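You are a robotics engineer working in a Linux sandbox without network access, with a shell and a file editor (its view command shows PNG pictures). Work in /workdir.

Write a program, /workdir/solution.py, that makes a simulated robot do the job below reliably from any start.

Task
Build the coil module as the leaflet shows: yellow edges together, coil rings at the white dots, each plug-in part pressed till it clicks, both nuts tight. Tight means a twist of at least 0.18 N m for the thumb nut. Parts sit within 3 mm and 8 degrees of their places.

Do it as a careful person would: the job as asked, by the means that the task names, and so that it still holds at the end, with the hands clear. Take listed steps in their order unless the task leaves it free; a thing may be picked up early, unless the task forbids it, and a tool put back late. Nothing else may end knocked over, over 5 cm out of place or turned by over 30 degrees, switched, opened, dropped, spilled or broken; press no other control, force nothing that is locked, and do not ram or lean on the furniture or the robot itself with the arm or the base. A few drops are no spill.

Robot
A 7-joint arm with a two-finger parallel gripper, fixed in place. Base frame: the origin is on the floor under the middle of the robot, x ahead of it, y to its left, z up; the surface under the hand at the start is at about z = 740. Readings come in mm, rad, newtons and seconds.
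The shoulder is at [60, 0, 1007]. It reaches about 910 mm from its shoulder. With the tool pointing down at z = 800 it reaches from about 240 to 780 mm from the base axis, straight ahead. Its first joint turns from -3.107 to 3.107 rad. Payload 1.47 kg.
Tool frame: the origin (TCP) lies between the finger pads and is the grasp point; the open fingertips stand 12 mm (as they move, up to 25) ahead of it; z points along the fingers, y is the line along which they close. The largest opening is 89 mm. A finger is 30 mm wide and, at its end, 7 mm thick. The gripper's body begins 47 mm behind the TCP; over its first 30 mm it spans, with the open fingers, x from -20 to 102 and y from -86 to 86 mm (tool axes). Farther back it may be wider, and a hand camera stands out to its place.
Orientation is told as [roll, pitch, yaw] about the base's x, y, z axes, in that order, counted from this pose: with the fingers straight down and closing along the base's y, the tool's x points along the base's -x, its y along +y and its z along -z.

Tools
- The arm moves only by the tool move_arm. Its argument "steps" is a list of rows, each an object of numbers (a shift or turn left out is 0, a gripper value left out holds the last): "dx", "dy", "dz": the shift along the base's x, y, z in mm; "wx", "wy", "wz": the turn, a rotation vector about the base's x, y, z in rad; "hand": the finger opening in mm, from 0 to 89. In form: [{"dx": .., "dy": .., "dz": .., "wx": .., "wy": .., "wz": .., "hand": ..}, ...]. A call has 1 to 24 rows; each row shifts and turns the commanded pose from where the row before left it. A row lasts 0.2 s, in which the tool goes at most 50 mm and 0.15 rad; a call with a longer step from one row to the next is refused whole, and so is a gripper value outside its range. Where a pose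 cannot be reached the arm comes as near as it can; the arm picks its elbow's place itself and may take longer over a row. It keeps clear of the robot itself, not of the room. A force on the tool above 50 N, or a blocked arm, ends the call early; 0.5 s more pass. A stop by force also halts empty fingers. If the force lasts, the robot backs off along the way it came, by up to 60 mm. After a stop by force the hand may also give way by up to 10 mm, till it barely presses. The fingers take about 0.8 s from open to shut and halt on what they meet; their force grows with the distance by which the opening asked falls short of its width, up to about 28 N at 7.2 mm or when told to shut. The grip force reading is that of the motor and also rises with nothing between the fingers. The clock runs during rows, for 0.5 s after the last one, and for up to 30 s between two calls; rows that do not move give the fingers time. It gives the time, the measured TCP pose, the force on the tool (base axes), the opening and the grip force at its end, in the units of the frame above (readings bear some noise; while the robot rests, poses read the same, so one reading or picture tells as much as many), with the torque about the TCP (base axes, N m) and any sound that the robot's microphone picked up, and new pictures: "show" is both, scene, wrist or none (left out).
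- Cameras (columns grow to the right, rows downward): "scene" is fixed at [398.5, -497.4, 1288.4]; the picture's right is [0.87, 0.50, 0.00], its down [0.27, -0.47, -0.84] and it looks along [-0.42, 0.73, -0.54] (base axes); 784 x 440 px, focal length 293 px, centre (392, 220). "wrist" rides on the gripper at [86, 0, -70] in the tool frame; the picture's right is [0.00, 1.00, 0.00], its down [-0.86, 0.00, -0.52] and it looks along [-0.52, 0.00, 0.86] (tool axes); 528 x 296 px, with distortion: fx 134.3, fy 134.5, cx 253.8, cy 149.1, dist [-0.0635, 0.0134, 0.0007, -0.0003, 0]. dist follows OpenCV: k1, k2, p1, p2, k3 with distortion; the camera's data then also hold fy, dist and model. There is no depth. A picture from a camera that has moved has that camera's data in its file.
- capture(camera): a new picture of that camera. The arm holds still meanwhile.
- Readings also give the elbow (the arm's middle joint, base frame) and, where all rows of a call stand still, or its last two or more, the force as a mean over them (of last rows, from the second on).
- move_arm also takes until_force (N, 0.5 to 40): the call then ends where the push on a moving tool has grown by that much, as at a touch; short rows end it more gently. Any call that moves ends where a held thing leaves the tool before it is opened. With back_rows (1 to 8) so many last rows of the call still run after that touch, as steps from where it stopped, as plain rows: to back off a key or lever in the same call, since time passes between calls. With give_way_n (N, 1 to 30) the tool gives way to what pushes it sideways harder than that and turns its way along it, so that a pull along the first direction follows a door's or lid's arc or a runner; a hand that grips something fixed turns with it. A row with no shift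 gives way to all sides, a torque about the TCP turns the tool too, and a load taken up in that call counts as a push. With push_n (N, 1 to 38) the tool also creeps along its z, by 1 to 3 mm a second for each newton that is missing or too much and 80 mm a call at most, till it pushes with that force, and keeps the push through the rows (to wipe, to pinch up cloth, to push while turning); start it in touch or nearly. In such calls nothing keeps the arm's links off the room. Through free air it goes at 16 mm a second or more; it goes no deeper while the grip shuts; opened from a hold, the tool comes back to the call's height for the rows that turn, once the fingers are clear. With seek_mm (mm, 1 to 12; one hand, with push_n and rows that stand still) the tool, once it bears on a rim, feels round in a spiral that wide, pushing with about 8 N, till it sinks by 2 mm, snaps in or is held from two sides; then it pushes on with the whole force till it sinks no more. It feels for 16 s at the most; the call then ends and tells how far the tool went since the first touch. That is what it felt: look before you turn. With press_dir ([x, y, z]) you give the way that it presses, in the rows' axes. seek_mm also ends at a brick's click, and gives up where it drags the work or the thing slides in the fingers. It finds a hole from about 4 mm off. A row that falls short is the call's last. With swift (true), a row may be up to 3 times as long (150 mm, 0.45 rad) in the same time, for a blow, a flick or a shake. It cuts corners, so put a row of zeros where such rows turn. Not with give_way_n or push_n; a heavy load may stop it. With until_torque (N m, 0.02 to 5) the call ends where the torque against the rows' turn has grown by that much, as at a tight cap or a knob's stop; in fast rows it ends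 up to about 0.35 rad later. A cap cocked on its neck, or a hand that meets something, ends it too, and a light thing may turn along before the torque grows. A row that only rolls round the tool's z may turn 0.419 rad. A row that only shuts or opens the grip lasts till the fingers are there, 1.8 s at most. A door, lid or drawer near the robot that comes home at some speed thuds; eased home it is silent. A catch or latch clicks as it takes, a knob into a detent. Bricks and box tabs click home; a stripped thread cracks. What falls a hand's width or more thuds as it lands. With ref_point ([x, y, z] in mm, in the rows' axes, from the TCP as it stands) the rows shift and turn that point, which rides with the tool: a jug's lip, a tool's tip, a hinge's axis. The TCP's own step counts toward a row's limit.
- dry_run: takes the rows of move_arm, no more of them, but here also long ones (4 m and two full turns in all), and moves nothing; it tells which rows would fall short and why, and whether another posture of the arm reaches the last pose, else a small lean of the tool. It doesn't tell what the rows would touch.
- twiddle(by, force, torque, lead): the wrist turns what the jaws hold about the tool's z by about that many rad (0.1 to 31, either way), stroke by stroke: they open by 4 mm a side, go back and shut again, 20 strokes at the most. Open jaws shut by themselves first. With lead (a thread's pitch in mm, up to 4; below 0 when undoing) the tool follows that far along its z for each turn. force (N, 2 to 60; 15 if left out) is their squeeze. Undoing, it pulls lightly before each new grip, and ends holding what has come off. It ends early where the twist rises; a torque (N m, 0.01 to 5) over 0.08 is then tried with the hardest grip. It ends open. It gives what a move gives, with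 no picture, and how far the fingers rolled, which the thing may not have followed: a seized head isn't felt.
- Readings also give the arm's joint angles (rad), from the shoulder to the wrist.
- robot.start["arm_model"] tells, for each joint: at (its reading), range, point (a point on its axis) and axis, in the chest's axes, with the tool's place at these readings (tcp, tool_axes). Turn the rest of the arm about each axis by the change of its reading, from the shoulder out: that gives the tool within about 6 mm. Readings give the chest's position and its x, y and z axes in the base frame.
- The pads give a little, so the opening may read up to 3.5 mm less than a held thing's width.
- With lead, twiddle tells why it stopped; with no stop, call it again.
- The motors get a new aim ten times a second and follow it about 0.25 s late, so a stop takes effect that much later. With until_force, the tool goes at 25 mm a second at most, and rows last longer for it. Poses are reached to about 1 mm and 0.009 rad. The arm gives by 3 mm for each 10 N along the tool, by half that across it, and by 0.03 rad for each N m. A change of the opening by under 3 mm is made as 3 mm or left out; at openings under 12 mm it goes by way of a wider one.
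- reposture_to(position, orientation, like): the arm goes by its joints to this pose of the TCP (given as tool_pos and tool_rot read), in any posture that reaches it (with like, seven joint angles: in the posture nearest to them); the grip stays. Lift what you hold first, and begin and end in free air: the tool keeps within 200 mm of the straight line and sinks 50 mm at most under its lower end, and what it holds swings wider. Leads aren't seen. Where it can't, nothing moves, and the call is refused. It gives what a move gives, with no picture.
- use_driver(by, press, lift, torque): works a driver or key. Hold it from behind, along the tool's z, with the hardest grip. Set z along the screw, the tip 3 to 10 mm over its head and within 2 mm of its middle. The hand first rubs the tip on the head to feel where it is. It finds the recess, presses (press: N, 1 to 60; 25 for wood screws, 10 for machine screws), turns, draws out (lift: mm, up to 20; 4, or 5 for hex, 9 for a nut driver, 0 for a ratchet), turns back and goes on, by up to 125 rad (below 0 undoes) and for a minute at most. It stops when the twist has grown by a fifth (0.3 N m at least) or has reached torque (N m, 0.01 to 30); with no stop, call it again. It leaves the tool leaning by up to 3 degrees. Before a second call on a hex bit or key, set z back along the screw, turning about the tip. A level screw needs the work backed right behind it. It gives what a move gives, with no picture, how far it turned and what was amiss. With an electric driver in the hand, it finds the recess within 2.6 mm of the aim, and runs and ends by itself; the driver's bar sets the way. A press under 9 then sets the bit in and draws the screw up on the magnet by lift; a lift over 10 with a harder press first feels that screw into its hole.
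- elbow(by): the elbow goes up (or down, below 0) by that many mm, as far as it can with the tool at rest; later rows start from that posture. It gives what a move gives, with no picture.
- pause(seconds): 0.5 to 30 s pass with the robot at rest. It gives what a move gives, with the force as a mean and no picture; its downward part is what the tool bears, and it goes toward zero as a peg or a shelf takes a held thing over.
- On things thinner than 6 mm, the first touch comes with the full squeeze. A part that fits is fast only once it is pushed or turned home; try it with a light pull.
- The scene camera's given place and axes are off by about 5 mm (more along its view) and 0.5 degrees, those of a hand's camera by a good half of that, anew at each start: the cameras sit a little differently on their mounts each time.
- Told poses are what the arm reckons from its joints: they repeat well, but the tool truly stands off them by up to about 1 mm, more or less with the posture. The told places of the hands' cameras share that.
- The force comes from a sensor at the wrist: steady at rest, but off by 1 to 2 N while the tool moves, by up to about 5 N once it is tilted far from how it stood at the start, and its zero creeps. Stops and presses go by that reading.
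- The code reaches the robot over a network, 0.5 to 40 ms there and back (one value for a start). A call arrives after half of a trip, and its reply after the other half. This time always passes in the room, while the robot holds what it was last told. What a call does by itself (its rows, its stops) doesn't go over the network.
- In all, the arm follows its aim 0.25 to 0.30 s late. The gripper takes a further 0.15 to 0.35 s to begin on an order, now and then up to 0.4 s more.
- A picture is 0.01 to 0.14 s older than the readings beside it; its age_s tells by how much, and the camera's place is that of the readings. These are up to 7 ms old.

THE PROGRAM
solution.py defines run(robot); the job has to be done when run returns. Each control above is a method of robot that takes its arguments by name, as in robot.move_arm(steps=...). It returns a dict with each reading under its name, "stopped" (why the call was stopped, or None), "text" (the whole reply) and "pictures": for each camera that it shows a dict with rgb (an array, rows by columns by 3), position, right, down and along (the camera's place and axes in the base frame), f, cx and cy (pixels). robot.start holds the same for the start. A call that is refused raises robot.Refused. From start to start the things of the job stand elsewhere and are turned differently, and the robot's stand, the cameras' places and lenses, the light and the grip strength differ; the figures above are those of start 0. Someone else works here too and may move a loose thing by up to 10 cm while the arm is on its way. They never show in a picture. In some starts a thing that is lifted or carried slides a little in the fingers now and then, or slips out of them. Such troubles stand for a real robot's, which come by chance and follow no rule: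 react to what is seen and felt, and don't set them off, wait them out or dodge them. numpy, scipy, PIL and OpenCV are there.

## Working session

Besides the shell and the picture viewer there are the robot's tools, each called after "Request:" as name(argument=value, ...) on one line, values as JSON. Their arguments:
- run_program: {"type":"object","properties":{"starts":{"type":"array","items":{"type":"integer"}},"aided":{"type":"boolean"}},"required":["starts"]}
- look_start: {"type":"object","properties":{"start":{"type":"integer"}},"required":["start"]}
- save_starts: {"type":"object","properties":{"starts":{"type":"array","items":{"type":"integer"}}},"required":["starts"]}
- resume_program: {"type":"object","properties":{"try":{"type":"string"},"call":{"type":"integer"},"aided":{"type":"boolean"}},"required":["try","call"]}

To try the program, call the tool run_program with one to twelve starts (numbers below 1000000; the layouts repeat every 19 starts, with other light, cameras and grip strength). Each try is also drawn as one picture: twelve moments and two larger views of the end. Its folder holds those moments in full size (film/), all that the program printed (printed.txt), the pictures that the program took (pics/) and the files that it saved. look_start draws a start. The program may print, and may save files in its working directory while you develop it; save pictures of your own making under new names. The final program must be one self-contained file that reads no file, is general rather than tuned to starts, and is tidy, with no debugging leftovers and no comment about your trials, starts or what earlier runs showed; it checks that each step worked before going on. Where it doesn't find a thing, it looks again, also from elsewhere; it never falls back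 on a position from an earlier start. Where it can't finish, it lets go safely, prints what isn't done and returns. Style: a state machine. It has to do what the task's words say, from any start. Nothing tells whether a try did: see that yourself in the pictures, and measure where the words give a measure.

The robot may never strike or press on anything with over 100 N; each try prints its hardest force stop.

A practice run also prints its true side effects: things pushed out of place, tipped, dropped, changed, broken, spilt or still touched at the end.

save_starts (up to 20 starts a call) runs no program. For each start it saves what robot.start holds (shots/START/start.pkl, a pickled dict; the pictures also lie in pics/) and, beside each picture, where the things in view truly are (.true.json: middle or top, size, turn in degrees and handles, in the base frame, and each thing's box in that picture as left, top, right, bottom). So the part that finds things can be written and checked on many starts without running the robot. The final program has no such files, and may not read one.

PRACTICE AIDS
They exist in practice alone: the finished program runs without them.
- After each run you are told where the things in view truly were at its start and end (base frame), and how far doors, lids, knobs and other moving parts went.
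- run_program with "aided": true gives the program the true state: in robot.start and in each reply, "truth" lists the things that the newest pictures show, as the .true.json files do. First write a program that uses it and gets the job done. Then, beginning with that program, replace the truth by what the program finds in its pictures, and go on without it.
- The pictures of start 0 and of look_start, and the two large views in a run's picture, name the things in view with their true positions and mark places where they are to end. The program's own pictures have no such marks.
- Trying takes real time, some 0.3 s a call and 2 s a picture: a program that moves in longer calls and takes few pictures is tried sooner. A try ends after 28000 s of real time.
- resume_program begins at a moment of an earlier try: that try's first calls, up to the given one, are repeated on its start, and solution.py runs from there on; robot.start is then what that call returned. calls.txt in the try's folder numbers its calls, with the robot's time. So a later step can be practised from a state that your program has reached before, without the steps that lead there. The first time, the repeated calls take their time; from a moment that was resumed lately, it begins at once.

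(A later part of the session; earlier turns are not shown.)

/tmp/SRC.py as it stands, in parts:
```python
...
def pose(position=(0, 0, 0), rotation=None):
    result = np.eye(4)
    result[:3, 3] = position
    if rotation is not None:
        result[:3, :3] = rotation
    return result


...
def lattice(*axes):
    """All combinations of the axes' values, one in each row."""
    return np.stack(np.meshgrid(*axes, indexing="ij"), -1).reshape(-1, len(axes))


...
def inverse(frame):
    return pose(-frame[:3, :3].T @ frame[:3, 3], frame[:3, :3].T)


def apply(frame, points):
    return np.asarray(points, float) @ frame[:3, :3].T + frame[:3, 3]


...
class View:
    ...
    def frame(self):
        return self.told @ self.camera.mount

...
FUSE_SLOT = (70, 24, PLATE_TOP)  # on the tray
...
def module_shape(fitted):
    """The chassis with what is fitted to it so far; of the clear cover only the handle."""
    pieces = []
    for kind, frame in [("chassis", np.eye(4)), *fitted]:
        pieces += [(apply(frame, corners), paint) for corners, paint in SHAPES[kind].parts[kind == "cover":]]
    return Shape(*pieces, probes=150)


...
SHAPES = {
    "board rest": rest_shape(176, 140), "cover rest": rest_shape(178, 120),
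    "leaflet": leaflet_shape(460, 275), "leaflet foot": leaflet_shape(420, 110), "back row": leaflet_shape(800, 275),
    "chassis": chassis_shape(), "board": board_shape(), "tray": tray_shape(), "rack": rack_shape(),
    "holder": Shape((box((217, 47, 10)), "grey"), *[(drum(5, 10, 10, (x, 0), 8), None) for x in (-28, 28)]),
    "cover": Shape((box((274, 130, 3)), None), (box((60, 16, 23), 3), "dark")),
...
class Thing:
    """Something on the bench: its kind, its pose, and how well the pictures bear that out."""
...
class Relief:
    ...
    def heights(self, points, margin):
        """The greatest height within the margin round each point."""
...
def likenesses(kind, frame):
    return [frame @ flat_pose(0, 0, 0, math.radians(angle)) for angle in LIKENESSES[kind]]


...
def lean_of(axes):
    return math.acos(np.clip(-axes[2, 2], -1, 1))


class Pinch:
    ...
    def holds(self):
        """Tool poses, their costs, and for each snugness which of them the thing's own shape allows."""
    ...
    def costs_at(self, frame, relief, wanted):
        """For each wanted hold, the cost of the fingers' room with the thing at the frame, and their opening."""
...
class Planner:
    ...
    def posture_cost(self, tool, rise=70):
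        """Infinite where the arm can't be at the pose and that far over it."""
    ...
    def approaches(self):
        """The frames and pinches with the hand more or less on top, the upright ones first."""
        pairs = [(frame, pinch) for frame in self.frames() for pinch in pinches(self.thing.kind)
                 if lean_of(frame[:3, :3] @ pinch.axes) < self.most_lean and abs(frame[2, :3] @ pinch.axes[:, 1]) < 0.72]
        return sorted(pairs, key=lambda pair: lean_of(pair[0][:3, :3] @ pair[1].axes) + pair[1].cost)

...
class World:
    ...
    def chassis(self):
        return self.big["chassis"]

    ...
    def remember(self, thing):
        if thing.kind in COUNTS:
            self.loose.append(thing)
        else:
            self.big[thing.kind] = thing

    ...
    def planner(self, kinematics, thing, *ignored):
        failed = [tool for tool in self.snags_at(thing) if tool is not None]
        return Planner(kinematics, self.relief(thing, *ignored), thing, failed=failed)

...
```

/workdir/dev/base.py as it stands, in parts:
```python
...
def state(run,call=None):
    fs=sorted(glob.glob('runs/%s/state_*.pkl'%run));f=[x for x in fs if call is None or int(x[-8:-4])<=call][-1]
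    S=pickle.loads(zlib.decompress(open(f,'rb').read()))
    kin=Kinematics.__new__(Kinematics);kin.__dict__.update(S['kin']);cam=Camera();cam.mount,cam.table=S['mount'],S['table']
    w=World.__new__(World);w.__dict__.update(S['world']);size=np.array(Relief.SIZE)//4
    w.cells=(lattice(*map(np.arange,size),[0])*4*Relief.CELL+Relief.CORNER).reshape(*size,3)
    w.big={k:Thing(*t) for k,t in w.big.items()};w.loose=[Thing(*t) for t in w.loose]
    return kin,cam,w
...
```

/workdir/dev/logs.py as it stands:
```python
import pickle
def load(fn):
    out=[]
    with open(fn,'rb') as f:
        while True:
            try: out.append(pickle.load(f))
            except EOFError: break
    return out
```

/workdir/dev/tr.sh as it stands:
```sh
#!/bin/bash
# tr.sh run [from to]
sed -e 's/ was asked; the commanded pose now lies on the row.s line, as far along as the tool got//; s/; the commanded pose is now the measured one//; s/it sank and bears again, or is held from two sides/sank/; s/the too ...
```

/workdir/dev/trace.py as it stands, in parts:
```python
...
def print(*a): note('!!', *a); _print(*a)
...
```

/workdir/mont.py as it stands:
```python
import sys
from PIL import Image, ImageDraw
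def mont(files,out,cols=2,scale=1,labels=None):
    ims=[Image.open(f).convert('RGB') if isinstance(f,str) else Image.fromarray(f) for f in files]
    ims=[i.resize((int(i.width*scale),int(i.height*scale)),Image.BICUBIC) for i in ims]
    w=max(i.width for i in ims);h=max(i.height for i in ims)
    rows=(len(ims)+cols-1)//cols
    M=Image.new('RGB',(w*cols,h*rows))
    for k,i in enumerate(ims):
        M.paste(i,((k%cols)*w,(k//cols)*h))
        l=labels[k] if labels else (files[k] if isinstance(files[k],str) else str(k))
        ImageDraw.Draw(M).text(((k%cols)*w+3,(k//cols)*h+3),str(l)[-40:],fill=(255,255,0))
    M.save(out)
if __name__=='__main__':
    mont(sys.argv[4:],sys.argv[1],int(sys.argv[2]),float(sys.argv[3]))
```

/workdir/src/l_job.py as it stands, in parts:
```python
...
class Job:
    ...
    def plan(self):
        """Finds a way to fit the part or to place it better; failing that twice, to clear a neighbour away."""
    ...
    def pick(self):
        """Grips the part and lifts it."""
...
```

```bash
cd /workdir; W=150 dev/tr.sh 029_start43 | sed -n '/FIT terminal/,$p' | grep -v "module by\|seating" | cut -c1-140 | awk '!/left [4-9]\.[0-9] off.*touch/ || ++n%6==1' | head -120
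```

```text
    FIT terminal w14 o26/26 lean 0>0 c0.3 hold [-0.   0.  36.5]
      874 {'uf': 6} F[-0.3  0.3 -0.4] gap 26.0   
      875 0.0 F[ 0.3 -0.2  0. ] gap 14.0   
      in_hand by 1 [ 0.1 -0.   1.5] [0.  0.8 0. ]
[888 t=1624 r=3210] plug
      889 {'uf': 3} F[0.4 0.2 1.1] gap 14.0 left 7.5 off [0.3 0.2]  #6: touch 
      890 {'push_n': 24, 'seek_mm': 4} F[-1.9  5.   5.9] gap 14.0 left 4.1 off [ 1.8 -0.6]   went [1.5, -1.2, -2.3]
      891 {'push_n': 32} F[-8.9 -2.4 29.1] gap 14.0 left -0.2 off [ 2.4 -0.6] snap  
      892 26.0 F[-0.2  0.1  0.2] gap 26.0 left -0.2 off [ 1.7 -1.4]   
[893 t=1647 r=3310] inspect
    fuse 0.60 at [393.  135.  748.5] tilt 109 
    stop fuse w29 o41/41 lean 19>0 c2.4 hold [ 0.  26.2  8.5]
      912 {'uf': 6} F[-0.1  0.   0.4] gap 41.2   
      913 0.0 F[-0.8 -0.7  3.6] gap 0.0  #1: the held thing left the tool 
!! pick: the fuse is not between the pads as it should be
[913 t=1691 r=3377] recover
      914 41.0 F[-0.3  0.   0.2] gap 40.8   
[915 t=1693 r=3380] inspect
    fuse 0.61 at [399.1 138.3 749.3] tilt 109 
    stop fuse w29 o41/41 lean 4>23 c2.7 hold [ 0.  26.8 22.5]
      930 {'uf': 6} F[ 0.1 -0.1  0.4] gap 41.2   
      931 0.0 F[0.2 0.3 0.6] gap 29.2   
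      in_hand by 1 [-0.2  0.  -0.7] [ 0.  -0.1  0. ]
[938 t=1737 r=3455] set_down
      939 {'uf': 3} F[-0.2  0.4  0.7] gap 29.2 left 1.5 off [-0.2 -0.1]  #8: touch 
      940 41.0 F[ 0.1  0.3 -0.2] gap 41.2 left 1.5 off [-0.3 -0.1]   
[941 t=1741 r=3461] inspect
    fuse 0.63 at [505.6 214.3 743.8] tilt 87 
    stop fuse w29 o41/41 lean 57>30 c2.6 hold [ 0.  22.  32.6]
      958 {'uf': 6} F[ 0.2 -0.2  0.3] gap 40.4   
      959 0.0 F[0.2 0.3 0.3] gap 28.8   
      in_hand by 1 [-0.4  0.  -0.5] [0. 0. 0.]
[973 t=1789 r=3546] set_down
      974 {'uf': 3} F[-0.4  0.   0.7] gap 28.8 left -0.3 off [ 0.  -0.4]  #9: touch 
      975 41.0 F[-0.3 -0.1  0.1] gap 41.2 left -0.3 off [ 0.  -0.4]   
    stop fuse w29 o41/41 lean 22>68 c2.8 hold [ 0.  20.  35.4]
      982 {'uf': 6} F[-0.1 -0.1  0.2] gap 41.2   
      983 0.0 F[0.  0.  0.6] gap 28.8   
      in_hand by 1 [-2.4 -0.   0.8] [0.  0.2 0. ]
[992 t=1834 r=3631] set_down
      993 {'uf': 3} F[ 0.1 -0.3  0.4] gap 28.8 left -2.3 off [0.2 0.1]  #11: touch 
      994 41.0 F[ 0.3 -0.3 -0.1] gap 41.2 left -2.3 off [0.2 0.1]   
[995 t=1838 r=3639] inspect
    fuse 0.65 at [646.5 -52.6 743.8] tilt 87 
    stop fuse w29 o41/41 lean 57>30 c2.3 hold [ 0.  22.  32.6]
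      1020 {'uf': 6} F[-0.1  0.1 -0.3] gap 41.6   
      1021 0.0 F[ 0.1 -0.2  0.1] gap 29.2   
      in_hand by 1 [0.3 0.  0.7] [ 0.  -0.3  0. ]
[1034 t=1901 r=3730] set_down
      1045 {'uf': 3} F[ 0.  -0.2  1. ] gap 29.2 left 0.3 off [-1.1 -0.9]  #8: touch 
      1046 41.0 F[ 0.  -0.2  0.2] gap 41.2 left 0.2 off [-1.1 -0.9]   
    stop fuse w29 o41/41 lean 22>68 c2.8 hold [ 0.  20.  35.4]
      1055 {'uf': 6} F[ 0.1 -0.1  0.3] gap 41.2   
      1056 0.0 F[-0.1 -0.1  0.6] gap 28.8   
      in_hand by 1 [-1.3  0.   0.8] [0.  0.5 0. ]
[1065 t=1951 r=3815] set_down
      1066 {'uf': 3} F[-0.1 -0.4  0.5] gap 28.8 left -2.0 off [-0.1  0.6]  #11: touch 
      1067 41.0 F[ 0.3 -0.1 -0.3] gap 41.2 left -2.0 off [-0.1  0.6]   
[1068 t=1955 r=3823] inspect
    fuse 0.67 at [646.1 -52.8 743.8] tilt 87 
    stop fuse w29 o41/41 lean 57>30 c2.3 hold [  0.  -22.   32.6]
      1093 {'uf': 6} F[ 0.3 -0.2  0. ] gap 41.2   
      1094 0.0 F[0.3 0.  0.2] gap 28.8   
      in_hand by 1 [0.2 0.  0.8] [ 0.  -1.3  0. ]
[1103 t=2015 r=3906] set_down
      1107 {'uf': 3} F[0.5 0.4 1. ] gap 28.8 left 0.6 off [-0.3 -0.1]  #7: touch 
      1108 41.0 F[0.  0.1 0.5] gap 41.2 left 0.6 off [-0.4 -0.1]   
    stop fuse w29 o41/41 lean 22>67 c2.8 hold [  0.  -20.   35.4]
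      1115 {'uf': 6} F[-0.3  0.2 -0.1] gap 41.2   
      1116 0.0 F[-0.1 -0.2  0.8] gap 28.8   
      in_hand by 1 [-0.2 -0.   0.7] [0.  0.1 0. ]
[1121 t=2059 r=3987] set_down
      1122 {'uf': 3} F[0.4 0.2 0.6] gap 28.8 left -1.1 off [-0.5 -0.3]  #10: touch 
      1123 41.0 F[0.6 0.  0.2] gap 41.2 left -1.2 off [-0.5 -0.3]   
[1124 t=2063 r=3995] inspect
    fuse 0.66 at [645.7 -52.8 743.8] tilt 87 
    stop fuse w29 o41/41 lean 57>30 c2.3 hold [  0.  -22.   32.6]
      1149 {'uf': 6} F[ 0.6 -0.2  0.4] gap 40.8   
      1150 0.0 F[ 0.7 -0.1  0.8] gap 28.8   
      in_hand by 1 [ 0.1 -0.   0.3] [ 0.  -0.8  0. ]
[1158 t=2123 r=4080] set_down
      1159 {'uf': 3} F[-0.5 -0.7  1.1] gap 28.8 left 0.3 off [0.  0.1]  #10: touch 
      1160 41.0 F[ 0.  -0.5  0.3] gap 41.2 left 0.2 off [0.  0.1]   
    stop fuse w29 o41/41 lean 22>67 c2.8 hold [  0.  -20.   35.4]
      1169 {'uf': 6} F[ 0.  -0.3  0.3] gap 41.2   
      1170 0.0 F[ 0.2 -0.2  0.8] gap 29.2   
      in_hand by 1 [-0.6 -0.   0.5] [0.  0.6 0. ]
[1175 t=2164 r=4152] set_down
      1176 {'uf': 3} F[-0.1 -0.4  1. ] gap 29.2 left -1.3 off [-0.   0.3]  #11: touch 
      1177 41.0 F[ 0.2 -0.4  0.2] gap 41.2 left -1.3 off [-0.   0.4]   
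[1178 t=2169 r=4159] inspect
    fuse 0.66 at [646.  -52.6 743.8] tilt 87 
    stop fuse w29 o41/41 lean 57>30 c2.3 hold [  0.  -22.   32.6]
      1202 {'uf': 6} F[0.  0.  0.1] gap 40.4   
      1203 0.0 F[0.2 0.  0.4] gap 28.8   
      in_hand by 1 [0.1 0.  0.5] [ 0.  -0.6  0. ]
[1212 t=2229 r=4255] set_down
      1213 {'uf': 3} F[-0.2 -0.1  1.1] gap 28.8 left 0.1 off [-0.2 -0.7]  #10: touch 
      1214 41.0 F[0.  0.3 0.7] gap 41.2 left 0.0 off [-0.2 -0.7]   
    stop fuse w29 o41/41 lean 22>67 c2.8 hold [  0.  -20.   35.4]
      1221 {'uf': 6} F[ 0.  -0.3 -0.1] gap 41.2   
      1222 0.0 F[-0.1  0.1  0.3] gap 28.8   
      in_hand by 1 [-2.2 -0.   0.8] [ 0. -0.  0.]
[1229 t=2275 r=4340] set_down
      1230 {'uf': 3} F[0.4 0.1 0.9] gap 28.8 left -2.2 off [-0.2 -0.2]  #10: touch 
      1231 41.0 F[0.4 0.  0.3] gap 41.2 left -2.2 off [-0.2 -0.2]   
[1232 t=2279 r=4349] inspect
    fuse 0.66 at [646.1 -53.  743.8] tilt 87 
    stop fuse w29 o41/41 lean 57>30 c2.3 hold [  0.  -22.   32.6]
      1258 {'uf': 6} F[ 0.1 -0.7  0.1] gap 40.4   
      1259 0.0 F[ 0.3 -0.5  0.5] gap 28.8   
      in_hand by 1 [ 0.3 -0.   0.8] [ 0. -1.  0.]
[1270 t=2338 r=4437] set_down
      1276 {'uf': 3} F[-0.4 -0.1  0.9] gap 28.8 left 0.1 off [-0.6  0.1]  #7: touch 
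      1277 41.0 F[-0.1 -0.2  0.2] gap 41.2 left 0.1 off [-0.6  0.1]   
    stop fuse w29 o41/41 lean 22>67 c2.8 hold [  0.  -20.   35.4]
      1286 {'uf': 6} F[ 0.  -0.1 -0.4] gap 41.2   
      1287 0.0 F[-0.1 -0.2 -0.2] gap 28.8   
      in_hand by 1 [-3.  -0.   1.3] [0.  0.4 0. ]
[1292 t=2383 r=4524] set_down
```

```bash
cd /workdir/dev; export OMP_NUM_THREADS=1; cat > x.py <<'EOF'
from base import *
kin,cam,w=state('029_start43',893)
SHAPES['module']=module_shape(w.fitted)
for t in w.loose: print(t.kind,t.centre,round(t.score,2),apply(inverse(w.chassis.frame),t.centre))
for k,t in w.big.items(): print(k,t.centre,round(t.score,2))
w.loose=[t for t in w.loose if t.kind!='fuse']
slot=w.big['tray'].frame@pose(FUSE_SLOT);print('slot',slot[:3,3])
f=Thing('fuse',slot,1.0);w.remember(f)
goal=w.chassis.frame@pose((-26,-49,21))
pl=w.planner(kin,f)
for fr,p in pl.approaches()[:14]:
    c,o=pl.pick(fr,p);tools=p.holds[0]
    rooms=[p.costs_at(g,pl.relief,np.ones(len(tools),bool))[0] for g in likenesses('fuse',goal)]
    print(p.width,'lean %.0f'%np.degrees(lean_of(fr[:3,:3]@p.axes)),'pick %.1f'%c.min(),'room',[r.min() for r in rooms],'post',[round(pl.posture_cost(g@tools[0],32),1) for g in likenesses('fuse',goal)])
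m=w.plan(kin,f,[goal]);print(m.final)
R=pl.relief
g=lattice(np.arange(-150,150,.5),np.arange(-100,100,.5),[0]);H=R.heights(apply(w.chassis.frame,g),0).reshape(600,400).T[::-1]
cv2.imwrite('v/a.png',cv2.applyColorMap(np.clip(H*2.5,0,255).astype(np.uint8),cv2.COLORMAP_JET))
EOF
python x.py
```

```text
nut [219.22 224.49 747.65] 0.7 [   6.57 -255.23    7.92]
sleeve [352.65 190.38 788.45] 0.66 [ 120.98 -178.56   48.72]
nut [325.15 145.16 747.38] 0.64 [ 136.33 -229.21    7.65]
sleeve [226.57 317.57 789.57] 0.56 [ -57.88 -187.67   49.84]
fuse [349.24 381.5  772.5 ] 0.5 [-23.69 -53.63  32.77]
fuse [393.19 134.64 748.54] 0.62 [ 189.55 -185.53    8.81]
leaflet [566.89 526.44 877.5 ] 0.55
chassis [404.63 399.28 796.23] 0.66
tray [496.02  79.52 748.75] 0.58
holder [289.48 254.09 750.  ] 0.6
rack [ 83.05 506.51 748.75] 0.61
cover [721.76 144.   771.72] 0.47
cover rest [688.26 187.74 749.5 ] 0.44
board rest [183.55 655.36 749.5 ] 0.42
slot [562.52  47.05 750.  ]
9.0 lean 0 pick 0.3 room [np.float64(0.0), np.float64(0.0)] post [np.float64(0.0), np.float64(0.0)]
9.0 lean 0 pick 0.3 room [np.float64(0.0), np.float64(0.0)] post [np.float64(0.0), np.float64(0.0)]
29.0 lean 0 pick 0.3 room [np.float64(inf), np.float64(inf)] post [np.float64(0.0), inf]
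29.0 lean 0 pick 0.5 room [np.float64(inf), np.float64(inf)] post [inf, np.float64(0.0)]
29.0 lean 7 pick 0.3 room [np.float64(inf), np.float64(inf)] post [np.float64(0.3), inf]
29.0 lean 7 pick 0.3 room [np.float64(inf), np.float64(inf)] post [inf, np.float64(0.0)]
9.0 lean 7 pick 0.5 room [np.float64(0.0), np.float64(0.0)] post [np.float64(0.0), np.float64(0.0)]
9.0 lean 7 pick 0.5 room [np.float64(0.0), np.float64(0.0)] post [np.float64(0.0), np.float64(0.0)]
9.0 lean 8 pick 0.7 room [np.float64(0.0), np.float64(0.0)] post [np.float64(0.0), np.float64(0.0)]
9.0 lean 8 pick 0.5 room [np.float64(0.0), np.float64(0.0)] post [np.float64(0.0), np.float64(0.0)]
29.0 lean 8 pick 0.3 room [np.float64(inf), np.float64(inf)] post [np.float64(0.0), inf]
29.0 lean 8 pick 0.7 room [np.float64(inf), np.float64(inf)] post [inf, np.float64(0.3)]
29.0 lean 15 pick 0.9 room [np.float64(inf), np.float64(inf)] post [np.float64(1.2), inf]
29.0 lean 15 pick 0.9 room [np.float64(inf), np.float64(inf)] post [np.float64(1.6), np.float64(0.0)]
True
```

```bash
cd /workdir; grep -h "in_hand by [23]" -B1 runs/029_*/trace.txt | grep in_hand | cut -c1-80 | paste - - | head -20; for s in 50 32 33; do grep -A22 "FIT cover" runs/029_start$s/trace.txt | grep -o "F\[.*left [-0-9.]* off \[[^]]*\]\|seating.*" | sed 's/ gap [0-9.]*//' | tr '\n' '|'; echo;  grep -o "fingers rolled: [0-9.]*\|seating" runs/029_start$s/trace.txt | sed 's/fingers rolled: //' | awk '/seating/{if(s>0)printf "%.0f ",s; s=0; next}{s+=$1}'; echo; done; grep -c "draw_out" runs/029_*/trace.txt; grep -B9 -A3 "does not get to" runs/029_start43/trace.txt | cut -c1-160; grep -B5 "met something over" runs/029_start43/trace.txt | cut -c1-160; tail -qn1 runs/029_*/trace.txt
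```

```text
      in_hand by 1 [0.7 0.  6.4] [0. 3. 0.]	      in_hand by 3 [-0.3  0.   0.5] [0.  0.2 0. ]
      in_hand by 1 [0.2 0.  0.4] [0.  4.1 0. ]	      in_hand by 3 [-4.8  0.   5.4] [ 0.  -8.9  0. ]
      in_hand by 1 [1. 0. 1.] [0.  2.6 0. ]	      in_hand by 2 [0.5 0.  1.3] [0.  3.4 0. ]
      in_hand by 1 [-4.8  0.   1.3] [ 0.  -1.2  0. ]	      in_hand by 3 [-4.9  0.   1.4] [ 0.  -1.5  0. ]
      in_hand by 1 [-0.2  0.  -6. ] [0.  0.3 0. ]	      in_hand by 3 [-0.2  0.  -4.4] [0.  0.6 0. ]
      in_hand by 1 [0.4 0.  2.1] [ 0.  -3.8  0. ]	      in_hand by 3 [-0.3 -0.  -4.8] [0. 1. 0.]
      in_hand by 1 [-1.5  0.  -3.9] [ 0.  -3.3  0. ]	      in_hand by 3 [-1.6  0.  -2.2] [ 0.  -3.8  0. ]
F[-0.5  0.6 -0.1] left 1.4 off [0.1 0.3]|F[-0.6 -0.1  4. ] left 1.4 off [0.2 0.1]|F[0.5 0.5 3.6] left 1.3 off [0.  0.1]|F[-0.4  0.5  3. ] left 1.3 off [-0.3 -0.5]|F[0.2 0.3 3.5] left 1.1 off [-0.2  0.6]|F[ 0.1  0.3 -0.2] left 1.4 off [-1.  0.]|seating 1.5 0.42|
38 38 
F[-0.4  0.3 -1.8] left 18.1 off [-0.3  0.6]|F[-1.7 -0.6  1.5] left 17.7 off [ 0.1 -0.4]|F[-1.3 -0.3  0.6] left 9.6 off [-2.  -2.3]|F[-1.1 -0.7 -1.2] left 8.3 off [-2.4 -2.9]|F[-0.2 -0.3  3.2] left 5.4 off [-3.2 -1.5]|F[ 0.6 -0.5  3.4] left 4.5 off [-3.3 -1.7]|F[ 0.  -0.1  3.8] left 4.1 off [-3.1 -2. ]|F[ 0.5 -0.3  4.2] left 4.2 off [-3.  -2.1]|F[-0.2  0.4  3.8] left 4.0 off [-2.8 -2. ]|F[ 0.4 -0.1  4.2] left 3.7 off [-2.6 -2.4]|F[-0.6  0.4  3.7] left 3.6 off [-2.2 -2.4]|F[-0.2 -0.8  4. ] left 3.5 off [-2.1 -2.2]|F[-0.4  0.1  0.1] left 2.4 off [-2.9 -3. ]|
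38 38 
F[2.2 0.9 0.9] left 4.0 off [0.2 0.1]|F[2.1 1.  2.8] left 2.8 off [-0.   0.1]|F[1.5 0.3 3.4] left 2.9 off [-0.3  0.1]|F[0.8 0.6 3.4] left 2.8 off [-0.1 -0.2]|F[1.6 0.2 3.3] left 2.9 off [-0.3  0.1]|F[0.2 0.7 3.7] left 2.9 off [ 0.1 -0.2]|F[0.9 0.2 4. ] left 2.9 off [ 0.1 -0.1]|F[0.3 0.2 3.7] left 2.9 off [-0.1 -0.2]|F[ 0.7 -0.4  4.1] left 2.9 off [-0.2 -0.2]|F[0.5 0.4 1.1] left 2.7 off [-0.6 -0. ]|seating 2.5 0.35|
38 38 
runs/029_start32/trace.txt:0
runs/029_start33/trace.txt:0
runs/029_start43/trace.txt:0
runs/029_start50/trace.txt:0
      263 REFUSED reposture_to was refused: it found no way there; nothing moved
      264 REFUSED reposture_to was refused: it found no way there; nothing moved
      265 REFUSED reposture_to was refused: it found no way there; nothing moved
      266 REFUSED reposture_to was refused: it found no way there; nothing moved
      267 SHORT row 13 (row 13: joint 7 at its end (1 is at the shoulder); short by 11.0 mm and 0.052 rad)
      268 SHORT row 1 (row 1: joint 7 at its end (1 is at the shoulder); short by 17.0 mm and 0.0 rad)
      269 REFUSED reposture_to was refused: it found no way there; nothing moved
      270 REFUSED reposture_to was refused: it found no way there; nothing moved
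      271 REFUSED reposture_to was refused: it found no way there; nothing moved
!! carry: the arm does not get to a pose
[271 t=497 r=1146] recover
[271 t=497 r=1146] carry
      277 REFUSED reposture_to was refused: it found no way there; nothing moved
    coil 0.52 at [199.7 537.6 750.3] tilt 78 
[393 t=702 r=1547] plan
    stop coil w7 o12/19 lean 3>75 c5.0 hold [19.  23.5 54.6]
[393 t=702 r=1548] pick
      401 {'until_force': 6} F[-0.1 -0.2  0.6] gap 12.0  #7: touch was asked; the commanded pose now lies on the row's line, as far along as the tool got 
!! pick: the fingers met something over the coil
END 491 MB 281 s cpu 20
END 486 MB 304 s cpu 20
END 505 MB 433 s cpu 14
END 494 MB 342 s cpu 20
```

```bash
cd /workdir; wc -l src/*; cat src/k_world.py
```

```text
   116 src/a_geometry.py
    87 src/b_kinematics.py
   127 src/c_shapes.py
   162 src/d_view.py
    48 src/e_hand.py
   130 src/f_models.py
   220 src/g_search.py
    57 src/h_relief.py
   215 src/i_arm.py
   187 src/j_grasps.py
   348 src/k_world.py
   503 src/l_job.py
  2200 total
# ---------------------------------------------------------------- what is where

COUNTS = {"sleeve": 2, "capacitor": 2, "relay": 2, "terminal": 1, "fuse": 1, "nut": 2, "coil": 8}
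# scores from which a find is believed
LEAST_SCORE = {"coil": 0.28, "sleeve": 0.33, "capacitor": 0.35, "relay": 0.35, "terminal": 0.38, "fuse": 0.38, "nut": 0.38,
               "chassis": 0.4, "board": 0.42, "cover": 0.3, "rack": 0.33, "tray": 0.38, "holder": 0.38,
               "board rest": 0.4, "cover rest": 0.3, "leaflet foot": 0.2}
HEADINGS = {"board": np.arange(0, 360, 6), "cover": np.arange(0, 180, 5), "leaflet foot": np.arange(-30, 31, 3)}
SURE_MARGIN = 0.13               # from this much over the least score, it is not looked for anew
CLOSE_SCORE = {"fuse": 0.52}     # from near; other red things come close to the least score
MODULE_SCORE = 0.15
CLUTTER_HEIGHT = 28.0
MODULE_TOP = 118.0
# the most that the hand may lean while it fits a thing, and what each radian of that costs
FITTING_LEAN = {"board": (0.8, 2), "cover": (0.8, 2), "nut": (0.07, 50), "sleeve": (0.3, 8)}
# places on the chassis that need an upright hand, and how far from the shoulder they may be for that
UPRIGHT_PLACES = np.array([(-STUD_X, 0, 694), (STUD_X, 0, 694), *[(*at, 715) for at in SOCKETS["relay"]]])


def mark_of(thing):
    return apply(thing.frame, MARKS[thing.kind][1])


def is_double(thing, other, views):
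    """Whether the thing is only another reading of the other's paint, or could not be where it is for the other."""
    mark = mark_of(thing)
    if thing.kind != other.kind:
        return thing.clashes(other) or other.kind != "holder" and other.distance(mark[None]) < 1
    eyes = itertools.compress((view.eye for view in views), nearness(views, mark[None])[:, 0])
    return thing.clashes(other) or np.median([np.linalg.norm(np.cross(mark_of(other) - mark, unit(eye - mark))) for eye in eyes]) < 9


def freedom_of(kind):
    return FREE if kind in PINCHES and kind != "chassis" else FLAT


class World:
    """All that is known about the bench."""

    def __init__(self, shoulder, views):
        self.shoulder = shoulder
        self.bench, self.half_width = find_bench(views)
        self.big, self.loose = {"leaflet": Thing("back row", self.bench @ pose((0, 365, 0)))}, []
        self.fitted = []                # kinds with their frames on the chassis
        size = np.array(Relief.SIZE) // 4
        self.cells = (lattice(*map(np.arange, size), [0]) * 4 * Relief.CELL + Relief.CORNER).reshape(*size, 3)
        self.bare = np.zeros(size, bool)
        self.explained = np.zeros(size, bool)
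        self.snags = []                 # places where taking a thing did not work, each with the tool's pose or None

    @property
    def chassis(self):
        return self.big["chassis"]

    def module(self):
        return [Thing(kind, self.chassis.frame @ frame) for kind, frame in self.fitted]

    def things(self, *without):
        return [thing for thing in [*self.big.values(), *self.loose] if thing not in without] + self.module()

    def needed(self, kind):
        return COUNTS.get(kind, 1) - sum(fitted == kind for fitted, _ in self.fitted)

    def snags_at(self, thing):
        return [tool for place, tool in self.snags if np.linalg.norm(place - thing.centre) < 12]

    def candidates(self, kind):
        """The things of a kind that are yet to be fitted: the sure, standing and topmost ones first."""
        things = sorted((thing for thing in [*self.big.values(), *self.loose] if thing.kind == kind), key=lambda thing: -thing.score)
        spare = things[self.needed(kind):]
        return sorted(things, key=lambda thing: (len(self.snags_at(thing)) + 2 * (thing in spare),
                                                 thing.score < LEAST_SCORE[kind] + SURE_MARGIN, -round(thing.centre[2] / 4)))

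    def forget(self, thing):
        self.loose = [other for other in self.loose if other is not thing]
        if self.big.get(thing.kind) is thing:
            del self.big[thing.kind]
            self.explained &= self.covered([thing]) <= self.covered(self.things())

    def remember(self, thing):
        if thing.kind in COUNTS:
            self.loose.append(thing)
        else:
            self.big[thing.kind] = thing

    def on_bench(self, local, inset):
        return (np.abs(local[..., 0]) < self.half_width - inset) & (local[..., 1] > inset)

    def possible(self, points):
        """Which points a part might be at: within reach, and not in the air before the bench."""
        local = apply(inverse(self.bench), points)
        return (local[:, 1] > 1.3 * (local[:, 2] - 30)) & (np.linalg.norm((points - self.shoulder)[:, :2], axis=1) < 900)

    def relief(self, *without):
        """The heights of the known things, of what else covers the table, of the back wall and the robot."""
        unknown = ndimage.binary_opening(self.on_bench(self.cells, 15) & ~self.bare & ~self.explained, np.ones((2, 2)))
        column = np.linalg.norm((apply(self.bench, self.cells) - self.shoulder)[..., :2], axis=2) < 90
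        heights = np.max([unknown * CLUTTER_HEIGHT, column * 330, (self.cells[..., 1] > BENCH_DEPTH) * 900], 0)
        return Relief(self.bench, self.things(*without), np.kron(heights, np.ones((4, 4))).astype(np.float32))

    def note_bare_table(self, views):
        points = apply(self.bench, self.cells)
        for view in views:
            near = np.linalg.norm(points - view.eye, axis=2) < 480
            self.bare |= near & (sample(view.paints[0] & view.clear, view.project(points)) > 0.6)
        self.explained |= self.covered(self.things())

    def covered(self, things):
        """The cells of the table that lie under the things or right beside them."""
        return Relief(self.bench, things).heights(apply(self.bench, self.cells), 14) > 0

    def find_big(self, kind, views, around=None, reach=130):
        """Looks for a big thing, all over the bench or round a place; returns whether it was found."""
        if kind == "leaflet foot":
            region = self.bench @ pose((0, 450, 0)), 250, 110
        elif around is None:
            region = self.bench @ pose((0, 300, 0)), self.half_width, 300
        else:
            region = pose((*around[:2], TABLE_Z), self.bench[:3, :3]), reach, reach
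        known = [other for other in self.big.values() if other.kind in MARKS and other.kind != kind]
        thing = find_plate(kind, views, *region, HEADINGS.get(kind, np.arange(-54, 55, 6)), known * (around is None))
        if thing is None or thing.score < LEAST_SCORE[kind]:
            return False
        self.remember(Thing("leaflet", thing.frame, thing.score) if kind == "leaflet foot" else thing)
        return True

    def take_stock(self, views):
        """Finds everything anew in views of the whole bench; the first time also how the camera sits."""
        placed = ["chassis", *dict(self.fitted)] if self.fitted else []
        if placed:
            self.locate_module(views, wide=True)
        for kinds in (("chassis", "board"), ("tray", "holder", "rack"), ("cover", "leaflet foot")):
            for kind in kinds:
                if kind not in placed and not self.confirm(self.big.get(kind), views):
                    self.find_big(kind, views)
            if "chassis" not in self.big:
                raise Trouble("the chassis is not to be seen")
            plates = list(filter(None, map(self.big.get, ("chassis", "board", "tray", "holder", "rack"))))
            if not placed and "cover" not in kinds:
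                fit(plates, views, [freedom_of(plate.kind) for plate in plates], plates,
                    (3, 2.5, 2, 1.5, 1.2, 1.2), calibrate=True)
        for kind in ("board", "cover"):
            if kind in self.big and kind + " rest" not in self.big:
                self.find_big(kind + " rest", views, self.big[kind].centre)
        self.find_loose(views, self.bench @ pose((0, 290, 0)), self.half_width, 330)

    def confirm(self, thing, views):
        """Refits a known big thing; returns whether it is still there."""
        if thing is None:
            return False
        found = improve(thing.kind, thing.frame, views, freedom_of(thing.kind), 3.0)
        if found.score < 0.8 * LEAST_SCORE[thing.kind]:
            return False
        fit([found], views, [freedom_of(thing.kind)], self.things(thing))
        thing.frame, thing.score = found.frame, found.score
        return True

    def add_fitted(self, kind, place):
        self.fitted.append((kind, place))
        self.loose = [thing for thing in self.loose
                      if self.needed(thing.kind) or self.chassis.distance((thing.centre * (1, 1, 0) + Z * (TABLE_Z + 5))[None]) > 0]
        SHAPES["module"] = module_shape(self.fitted)

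    def locate_module(self, views, wide=False):
        """Sets the chassis by close views of all that is built so far; returns how well they bear that out."""
        kind, frame = "module" if self.fitted else "chassis", self.chassis.frame
        found = Thing(kind, frame, rate(SHAPES[kind], frame[None], views, 0.8)[0])
        rivals = [improve(kind, frame, views, FLAT, 3.0)]
        if wide and rivals[0].score < LEAST_SCORE["chassis"]:
            slides = lattice(*[np.arange(-120, 121, 8)] * 2, np.radians(np.arange(-60, 61, 5)))
            rivals += best_guesses(kind, frame @ poses(slides * (1, 1, 0), turns(slides * Z)), views, FLAT, 3)
        found = max([found, *rivals], key=lambda thing: thing.score + 0.05 * (thing is found))
        if found.score > MODULE_SCORE:
            fit([found], views, [FREE if wide and not self.fitted else FLAT], self.loose, (2, 1.5, 1.2, 1.2))
            self.chassis.frame = flat_pose(*found.frame[:3, 3], heading(found.frame[:3, 0]))
        return found.score

    def find_askew(self, old, views):
        """Finds the board or the cover anew round its last place, however it lies."""
        found = [improve(old.kind, old.frame, views, FREE, 3.0, MODULE_TOP)]
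        space = Space(views, pose((*old.centre[:2], TABLE_Z)), 135, 135, self.possible, MODULE_TOP + 35)
        for patch in space.patches(MARKS[old.kind][0], 3, self.things(old)):
            found += spot(old.kind, patch, views, MODULE_TOP)
        best = max(found, key=lambda thing: thing.score + 0.015 * (thing is found[0]))
        if best.score < 0.9 * LEAST_SCORE[old.kind] or np.linalg.norm(best.centre - old.centre) > 30:
            self.forget(old)
        if best.score >= 0.9 * LEAST_SCORE[old.kind]:
            fit([best], views, [FREE], self.things(old))
            self.remember(best)
        self.note_bare_table(views)

    def find_loose(self, views, frame, half_width, half_depth, doubted=None):
        """Finds the small parts in a region anew."""
        def inside(thing):
            mark = mark_of(thing)
            return ((np.abs(apply(inverse(frame), mark)[:2]) < (half_width - 8, half_depth - 8)).all()
                    and np.count_nonzero(nearness(views, mark[None])) > 1)

        old = [thing for thing in self.loose if inside(thing)]
        self.loose = [thing for thing in self.loose if thing not in old]
        ground, known = self.relief(), self.things()
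        found = [improve(thing.kind, thing.frame, views, FREE, 2.5, self.highest(ground, thing.centre)) for thing in old]
        sure = [new for new, thing in zip(found, old) if new.score > LEAST_SCORE[new.kind] + SURE_MARGIN and thing is not doubted]
        for kind, (plate, homes) in HOMES.items():
            kept = [Thing(kind, self.big[plate].frame @ home) for home in homes if plate in self.big]
            kept = [improve(kind, thing.frame, views, FLAT, 1.0) for thing in filter(inside, kept)]
            kept = [Thing(kind, thing.frame, thing.score + 0.08) for thing in kept if thing.score > LEAST_SCORE[kind]]
            found += kept
            sure += [thing for thing in kept if not any(thing.clashes(other) for other in sure)]
        space = Space(views, frame, half_width, half_depth, self.possible, max(85, self.highest_foot + 15))
        for kind in COUNTS:
            believed = sure + [thing for thing in self.loose if thing.score > LEAST_SCORE[thing.kind] + SURE_MARGIN]
            wanted = max(self.needed(kind) - sum(thing.kind == kind for thing in believed), getattr(doubted, "kind", None) == kind)
            for patch in space.patches(MARKS[kind][0], 2 * wanted + 4, known + sure) if wanted > 0 else ():
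                found += spot(kind, patch, views, self.highest(ground, patch))
        for thing in sorted(found, key=lambda thing: -thing.score):
            if thing.kind == "sleeve" and thing.frame[2, 2] < 0:
                thing.frame = thing.frame @ pose(76 * Z, turn(math.pi * X))
            better = sum(other.kind == thing.kind and other.score > thing.score for other in self.loose)
            if (thing.score > LEAST_SCORE[thing.kind] and better <= self.needed(thing.kind) and inside(thing)
                    and not any(is_double(thing, other, views) for other in self.things())):
                self.loose.append(thing)
        for thing in filter(found.__contains__, self.loose):
            fit([thing], views, [FREE], self.things(), (2, 1.5, 1.2, 1.2))
            lay_flat(thing, views, self.things(thing))
        self.note_bare_table(views)

    @property
    def highest_foot(self):
        return 45 if self.needed("cover") else MODULE_TOP

    def highest(self, ground, point):
        """How high over the table a part's foot may be near that point."""
        return float(np.clip(ground.heights(point, 25), 12, self.highest_foot)) + 2

    def free_spots(self, relief, room, near, count=14):
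        """Well separated bare places within easy reach, each with a cost."""
        points = apply(self.bench, self.cells)
        bare = ndimage.binary_erosion(self.bare, disc(room / 6 - 1)) & self.on_bench(self.cells, 55)
        points = points[bare & (relief.heights(points, room) == 0)]
        reach = np.linalg.norm((points - self.shoulder)[:, :2], axis=1)
        costs = (np.maximum(0, np.abs(reach - 510) - 90) / 80 + np.linalg.norm(points - near, axis=1) / 500
                 + 0.4 * (relief.heights(points, room + 20) > 0) + 0.5 * (np.linalg.norm(points - near, axis=1) < 30))
        spots = []
        while len(spots) < count and np.isfinite(costs).any():
            spots.append((points[costs.argmin()], costs.min()))
            costs[np.linalg.norm(points - spots[-1][0], axis=1) < 40] = np.inf
        return spots

    def table_places(self, thing, relief, attitude):
        """Frames, with costs, at which a small part rests on the table in that attitude."""
        low = (thing.shape.extremes @ attitude[2]).min()
        room = 14 + np.linalg.norm(((thing.shape.extremes - thing.shape.middle) @ attitude.T)[:, :2], axis=1).max()
        return [(pose(point - rotation @ thing.shape.middle * (1, 1, 0) - low * Z, rotation), cost)
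                for point, cost in self.free_spots(relief, round(room), thing.centre)
                for rotation in turns(np.outer(np.radians(np.arange(0, 360, 20)), Z)) @ attitude]

    def parking_places(self, thing, relief):
        """Frames, with costs, at which a plate lies level and within easy reach on the table or on other plates."""
        half = thing.shape.extremes.max(0)
        under = lattice(np.linspace(-half[0], half[0], 40), np.linspace(-half[1], half[1], 24), [0])
        quarters = [((under[:, :2] * signs) > 15).all(1) for signs in lattice((-1, 1), (-1, 1))]
        plates = Relief(self.bench, [other for other in self.big.values() if other.kind not in PINCHES or other is self.chassis])
        spots = apply(self.bench, lattice(np.arange(-500, 501, 20), np.arange(80, 400, 20), [0]))
        spots = spots[np.abs(np.linalg.norm((spots - self.shoulder)[:, :2], axis=1) - 520) < 150]
        places = []
        for rotation in turns(np.outer(np.radians(np.arange(0, 360, 15)), Z)):
            points = spots[:, None] + under @ rotation.T
            bearing = plates.heights(points, 3)
            level = bearing.max(1)
            steady = np.all([(bearing[:, quarter] > level[:, None] - 1.2).any(1) for quarter in quarters], 0)
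            good = np.nonzero(steady & (level < 21) & (relief.heights(points, 9).max(1) < level + 1.5))[0]
            costs = np.linalg.norm(spots[good] - self.chassis.centre, axis=1) / 300
            places += [(pose(spots[good[k]] + level[good[k]] * Z, rotation), costs[k]) for k in np.argsort(costs)[:8:2]]
        return places

    def upright_places(self, thing, relief):
        """Frames, with costs, at which a small part can stand: the fuse only in its slot on the tray."""
        if thing.kind != "fuse":
            return self.table_places(thing, relief, np.eye(3))
        slots = likenesses("fuse", self.big["tray"].frame @ pose(FUSE_SLOT)) if "tray" in self.big else []
        return [(slot, 0) for slot in slots if np.linalg.norm(slot[:3, 3] - thing.frame[:3, 3]) > 8]

    def planner(self, kinematics, thing, *ignored):
        failed = [tool for tool in self.snags_at(thing) if tool is not None]
        return Planner(kinematics, self.relief(thing, *ignored), thing, failed=failed)

    def plan(self, kinematics, thing, goals, *ignored):
        """The move that fits the thing, or else one that leaves it better placed for that; or None."""
        planner = self.planner(kinematics, thing, *ignored)
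        rise = self.entry_height(thing.kind, goals[0]) + 24
        targets = [(frame, 0) for goal in goals for frame in likenesses(thing.kind, goal)]
        targets += [tipped for frame, _ in targets for tipped in self.tipped(thing.kind, frame)]
        return planner.best_move(targets, *FITTING_LEAN.get(thing.kind, (0.3, 6)), True, rise) or self.stopover(planner)

    def entry_height(self, kind, goal):
        """How far over its place a part first meets what takes it."""
        return SOCKET_HEIGHT if kind in SOCKETS else self.chassis.frame[2, 3] + STUD_TOP - goal[2, 3]

    def tipped(self, kind, goal):
        """The goal tipped a little toward the robot, with costs, where an upright hand may fall short of it."""
        outward = (goal[:3, 3] - self.shoulder) * (1, 1, 0)
        angles = np.radians((1.5, 3, 4.5, 6)) if np.linalg.norm(outward) > 695 and kind in [*SOCKETS, "nut"] else ()
        return [(nudged(goal, np.r_[0, 0, 0, np.cross(unit(outward), Z) * angle]), 1 + 30 * angle) for angle in angles]

    def stopover(self, planner):
        return next(filter(None, (planner.best_move(places, 1.45, 0.6) for places in self.stopovers(planner))), None)

    def clearing(self, kinematics, thing, goals):
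        """A part that is in the way of taking the thing, and a move that puts it aside; or None."""
        gaps = {other: other.distance(apply(thing.frame, thing.shape.corners)).min() for other in self.loose if other is not thing}
        near = sorted((other for other in gaps if gaps[other] < 45), key=gaps.get)
        if near and self.plan(kinematics, thing, goals, *near):
            for other in near:
                if move := self.stopover(self.planner(kinematics, other)):
                    return other, move
        return None

    def chassis_move(self, kinematics):
        """The least slide of the chassis after which the hand can stand upright where it has to; None if there is no need or way."""
        relief, chassis = self.relief(self.chassis), self.chassis
        foot = lattice(np.linspace(-145, 145, 40), np.linspace(-87, 87, 24), [0])
        slides = lattice(np.arange(-40, 41, 4), np.arange(-40, 41, 4), np.radians(np.arange(-12, 13, 2)))
        slides = slides[np.hypot(*slides.T[:2]) < 43]
        frames = np.array([chassis.frame @ flat_pose(x, y, 0, yaw) for x, y, yaw in slides])
        places = frames[:, :2, :2] @ UPRIGHT_PLACES[:, :2].T + frames[:, :2, 3:] - self.shoulder[:2, None]
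        beyond = np.maximum(0, np.linalg.norm(places, axis=1) - UPRIGHT_PLACES[:, 2]).max(1)
        costs = 5 * beyond + np.linalg.norm(slides * (1, 1, 150), axis=1)
        for index in np.argsort(costs):
            if costs[index] > 5 * (beyond[np.abs(slides).sum(1).argmin()] - 6):
                return None
            if relief.heights(apply(frames[index], foot), 2).max() < 1:
                return Planner(kinematics, relief, chassis).best_move([(frames[index], 0)], 0.8, 1.0)

    def stopovers(self, planner):
        """Lists of places where a thing may be put down for a new grip, the most useful first."""
        thing, relief = planner.thing, planner.relief
        if thing.kind in ("board", "cover"):
            yield self.parking_places(thing, relief)
            return
        lying = self.table_places(thing, relief, turn(math.pi / 2 * X))
        upright = self.upright_places(thing, relief)
        yield upright
        for frame, _ in upright[::max(1, len(upright) // 5)]:
            back = Planner(planner.kinematics, relief, Thing(thing.kind, frame), 0.93).best_move(lying, 0.93, 2)
            if back is not None:
                yield [(back.target @ flat_pose(0, 0, 0, spin), 0) for spin in (0, math.pi)]
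        yield lying + self.table_places(thing, relief, turn(-math.pi / 2 * X))
```

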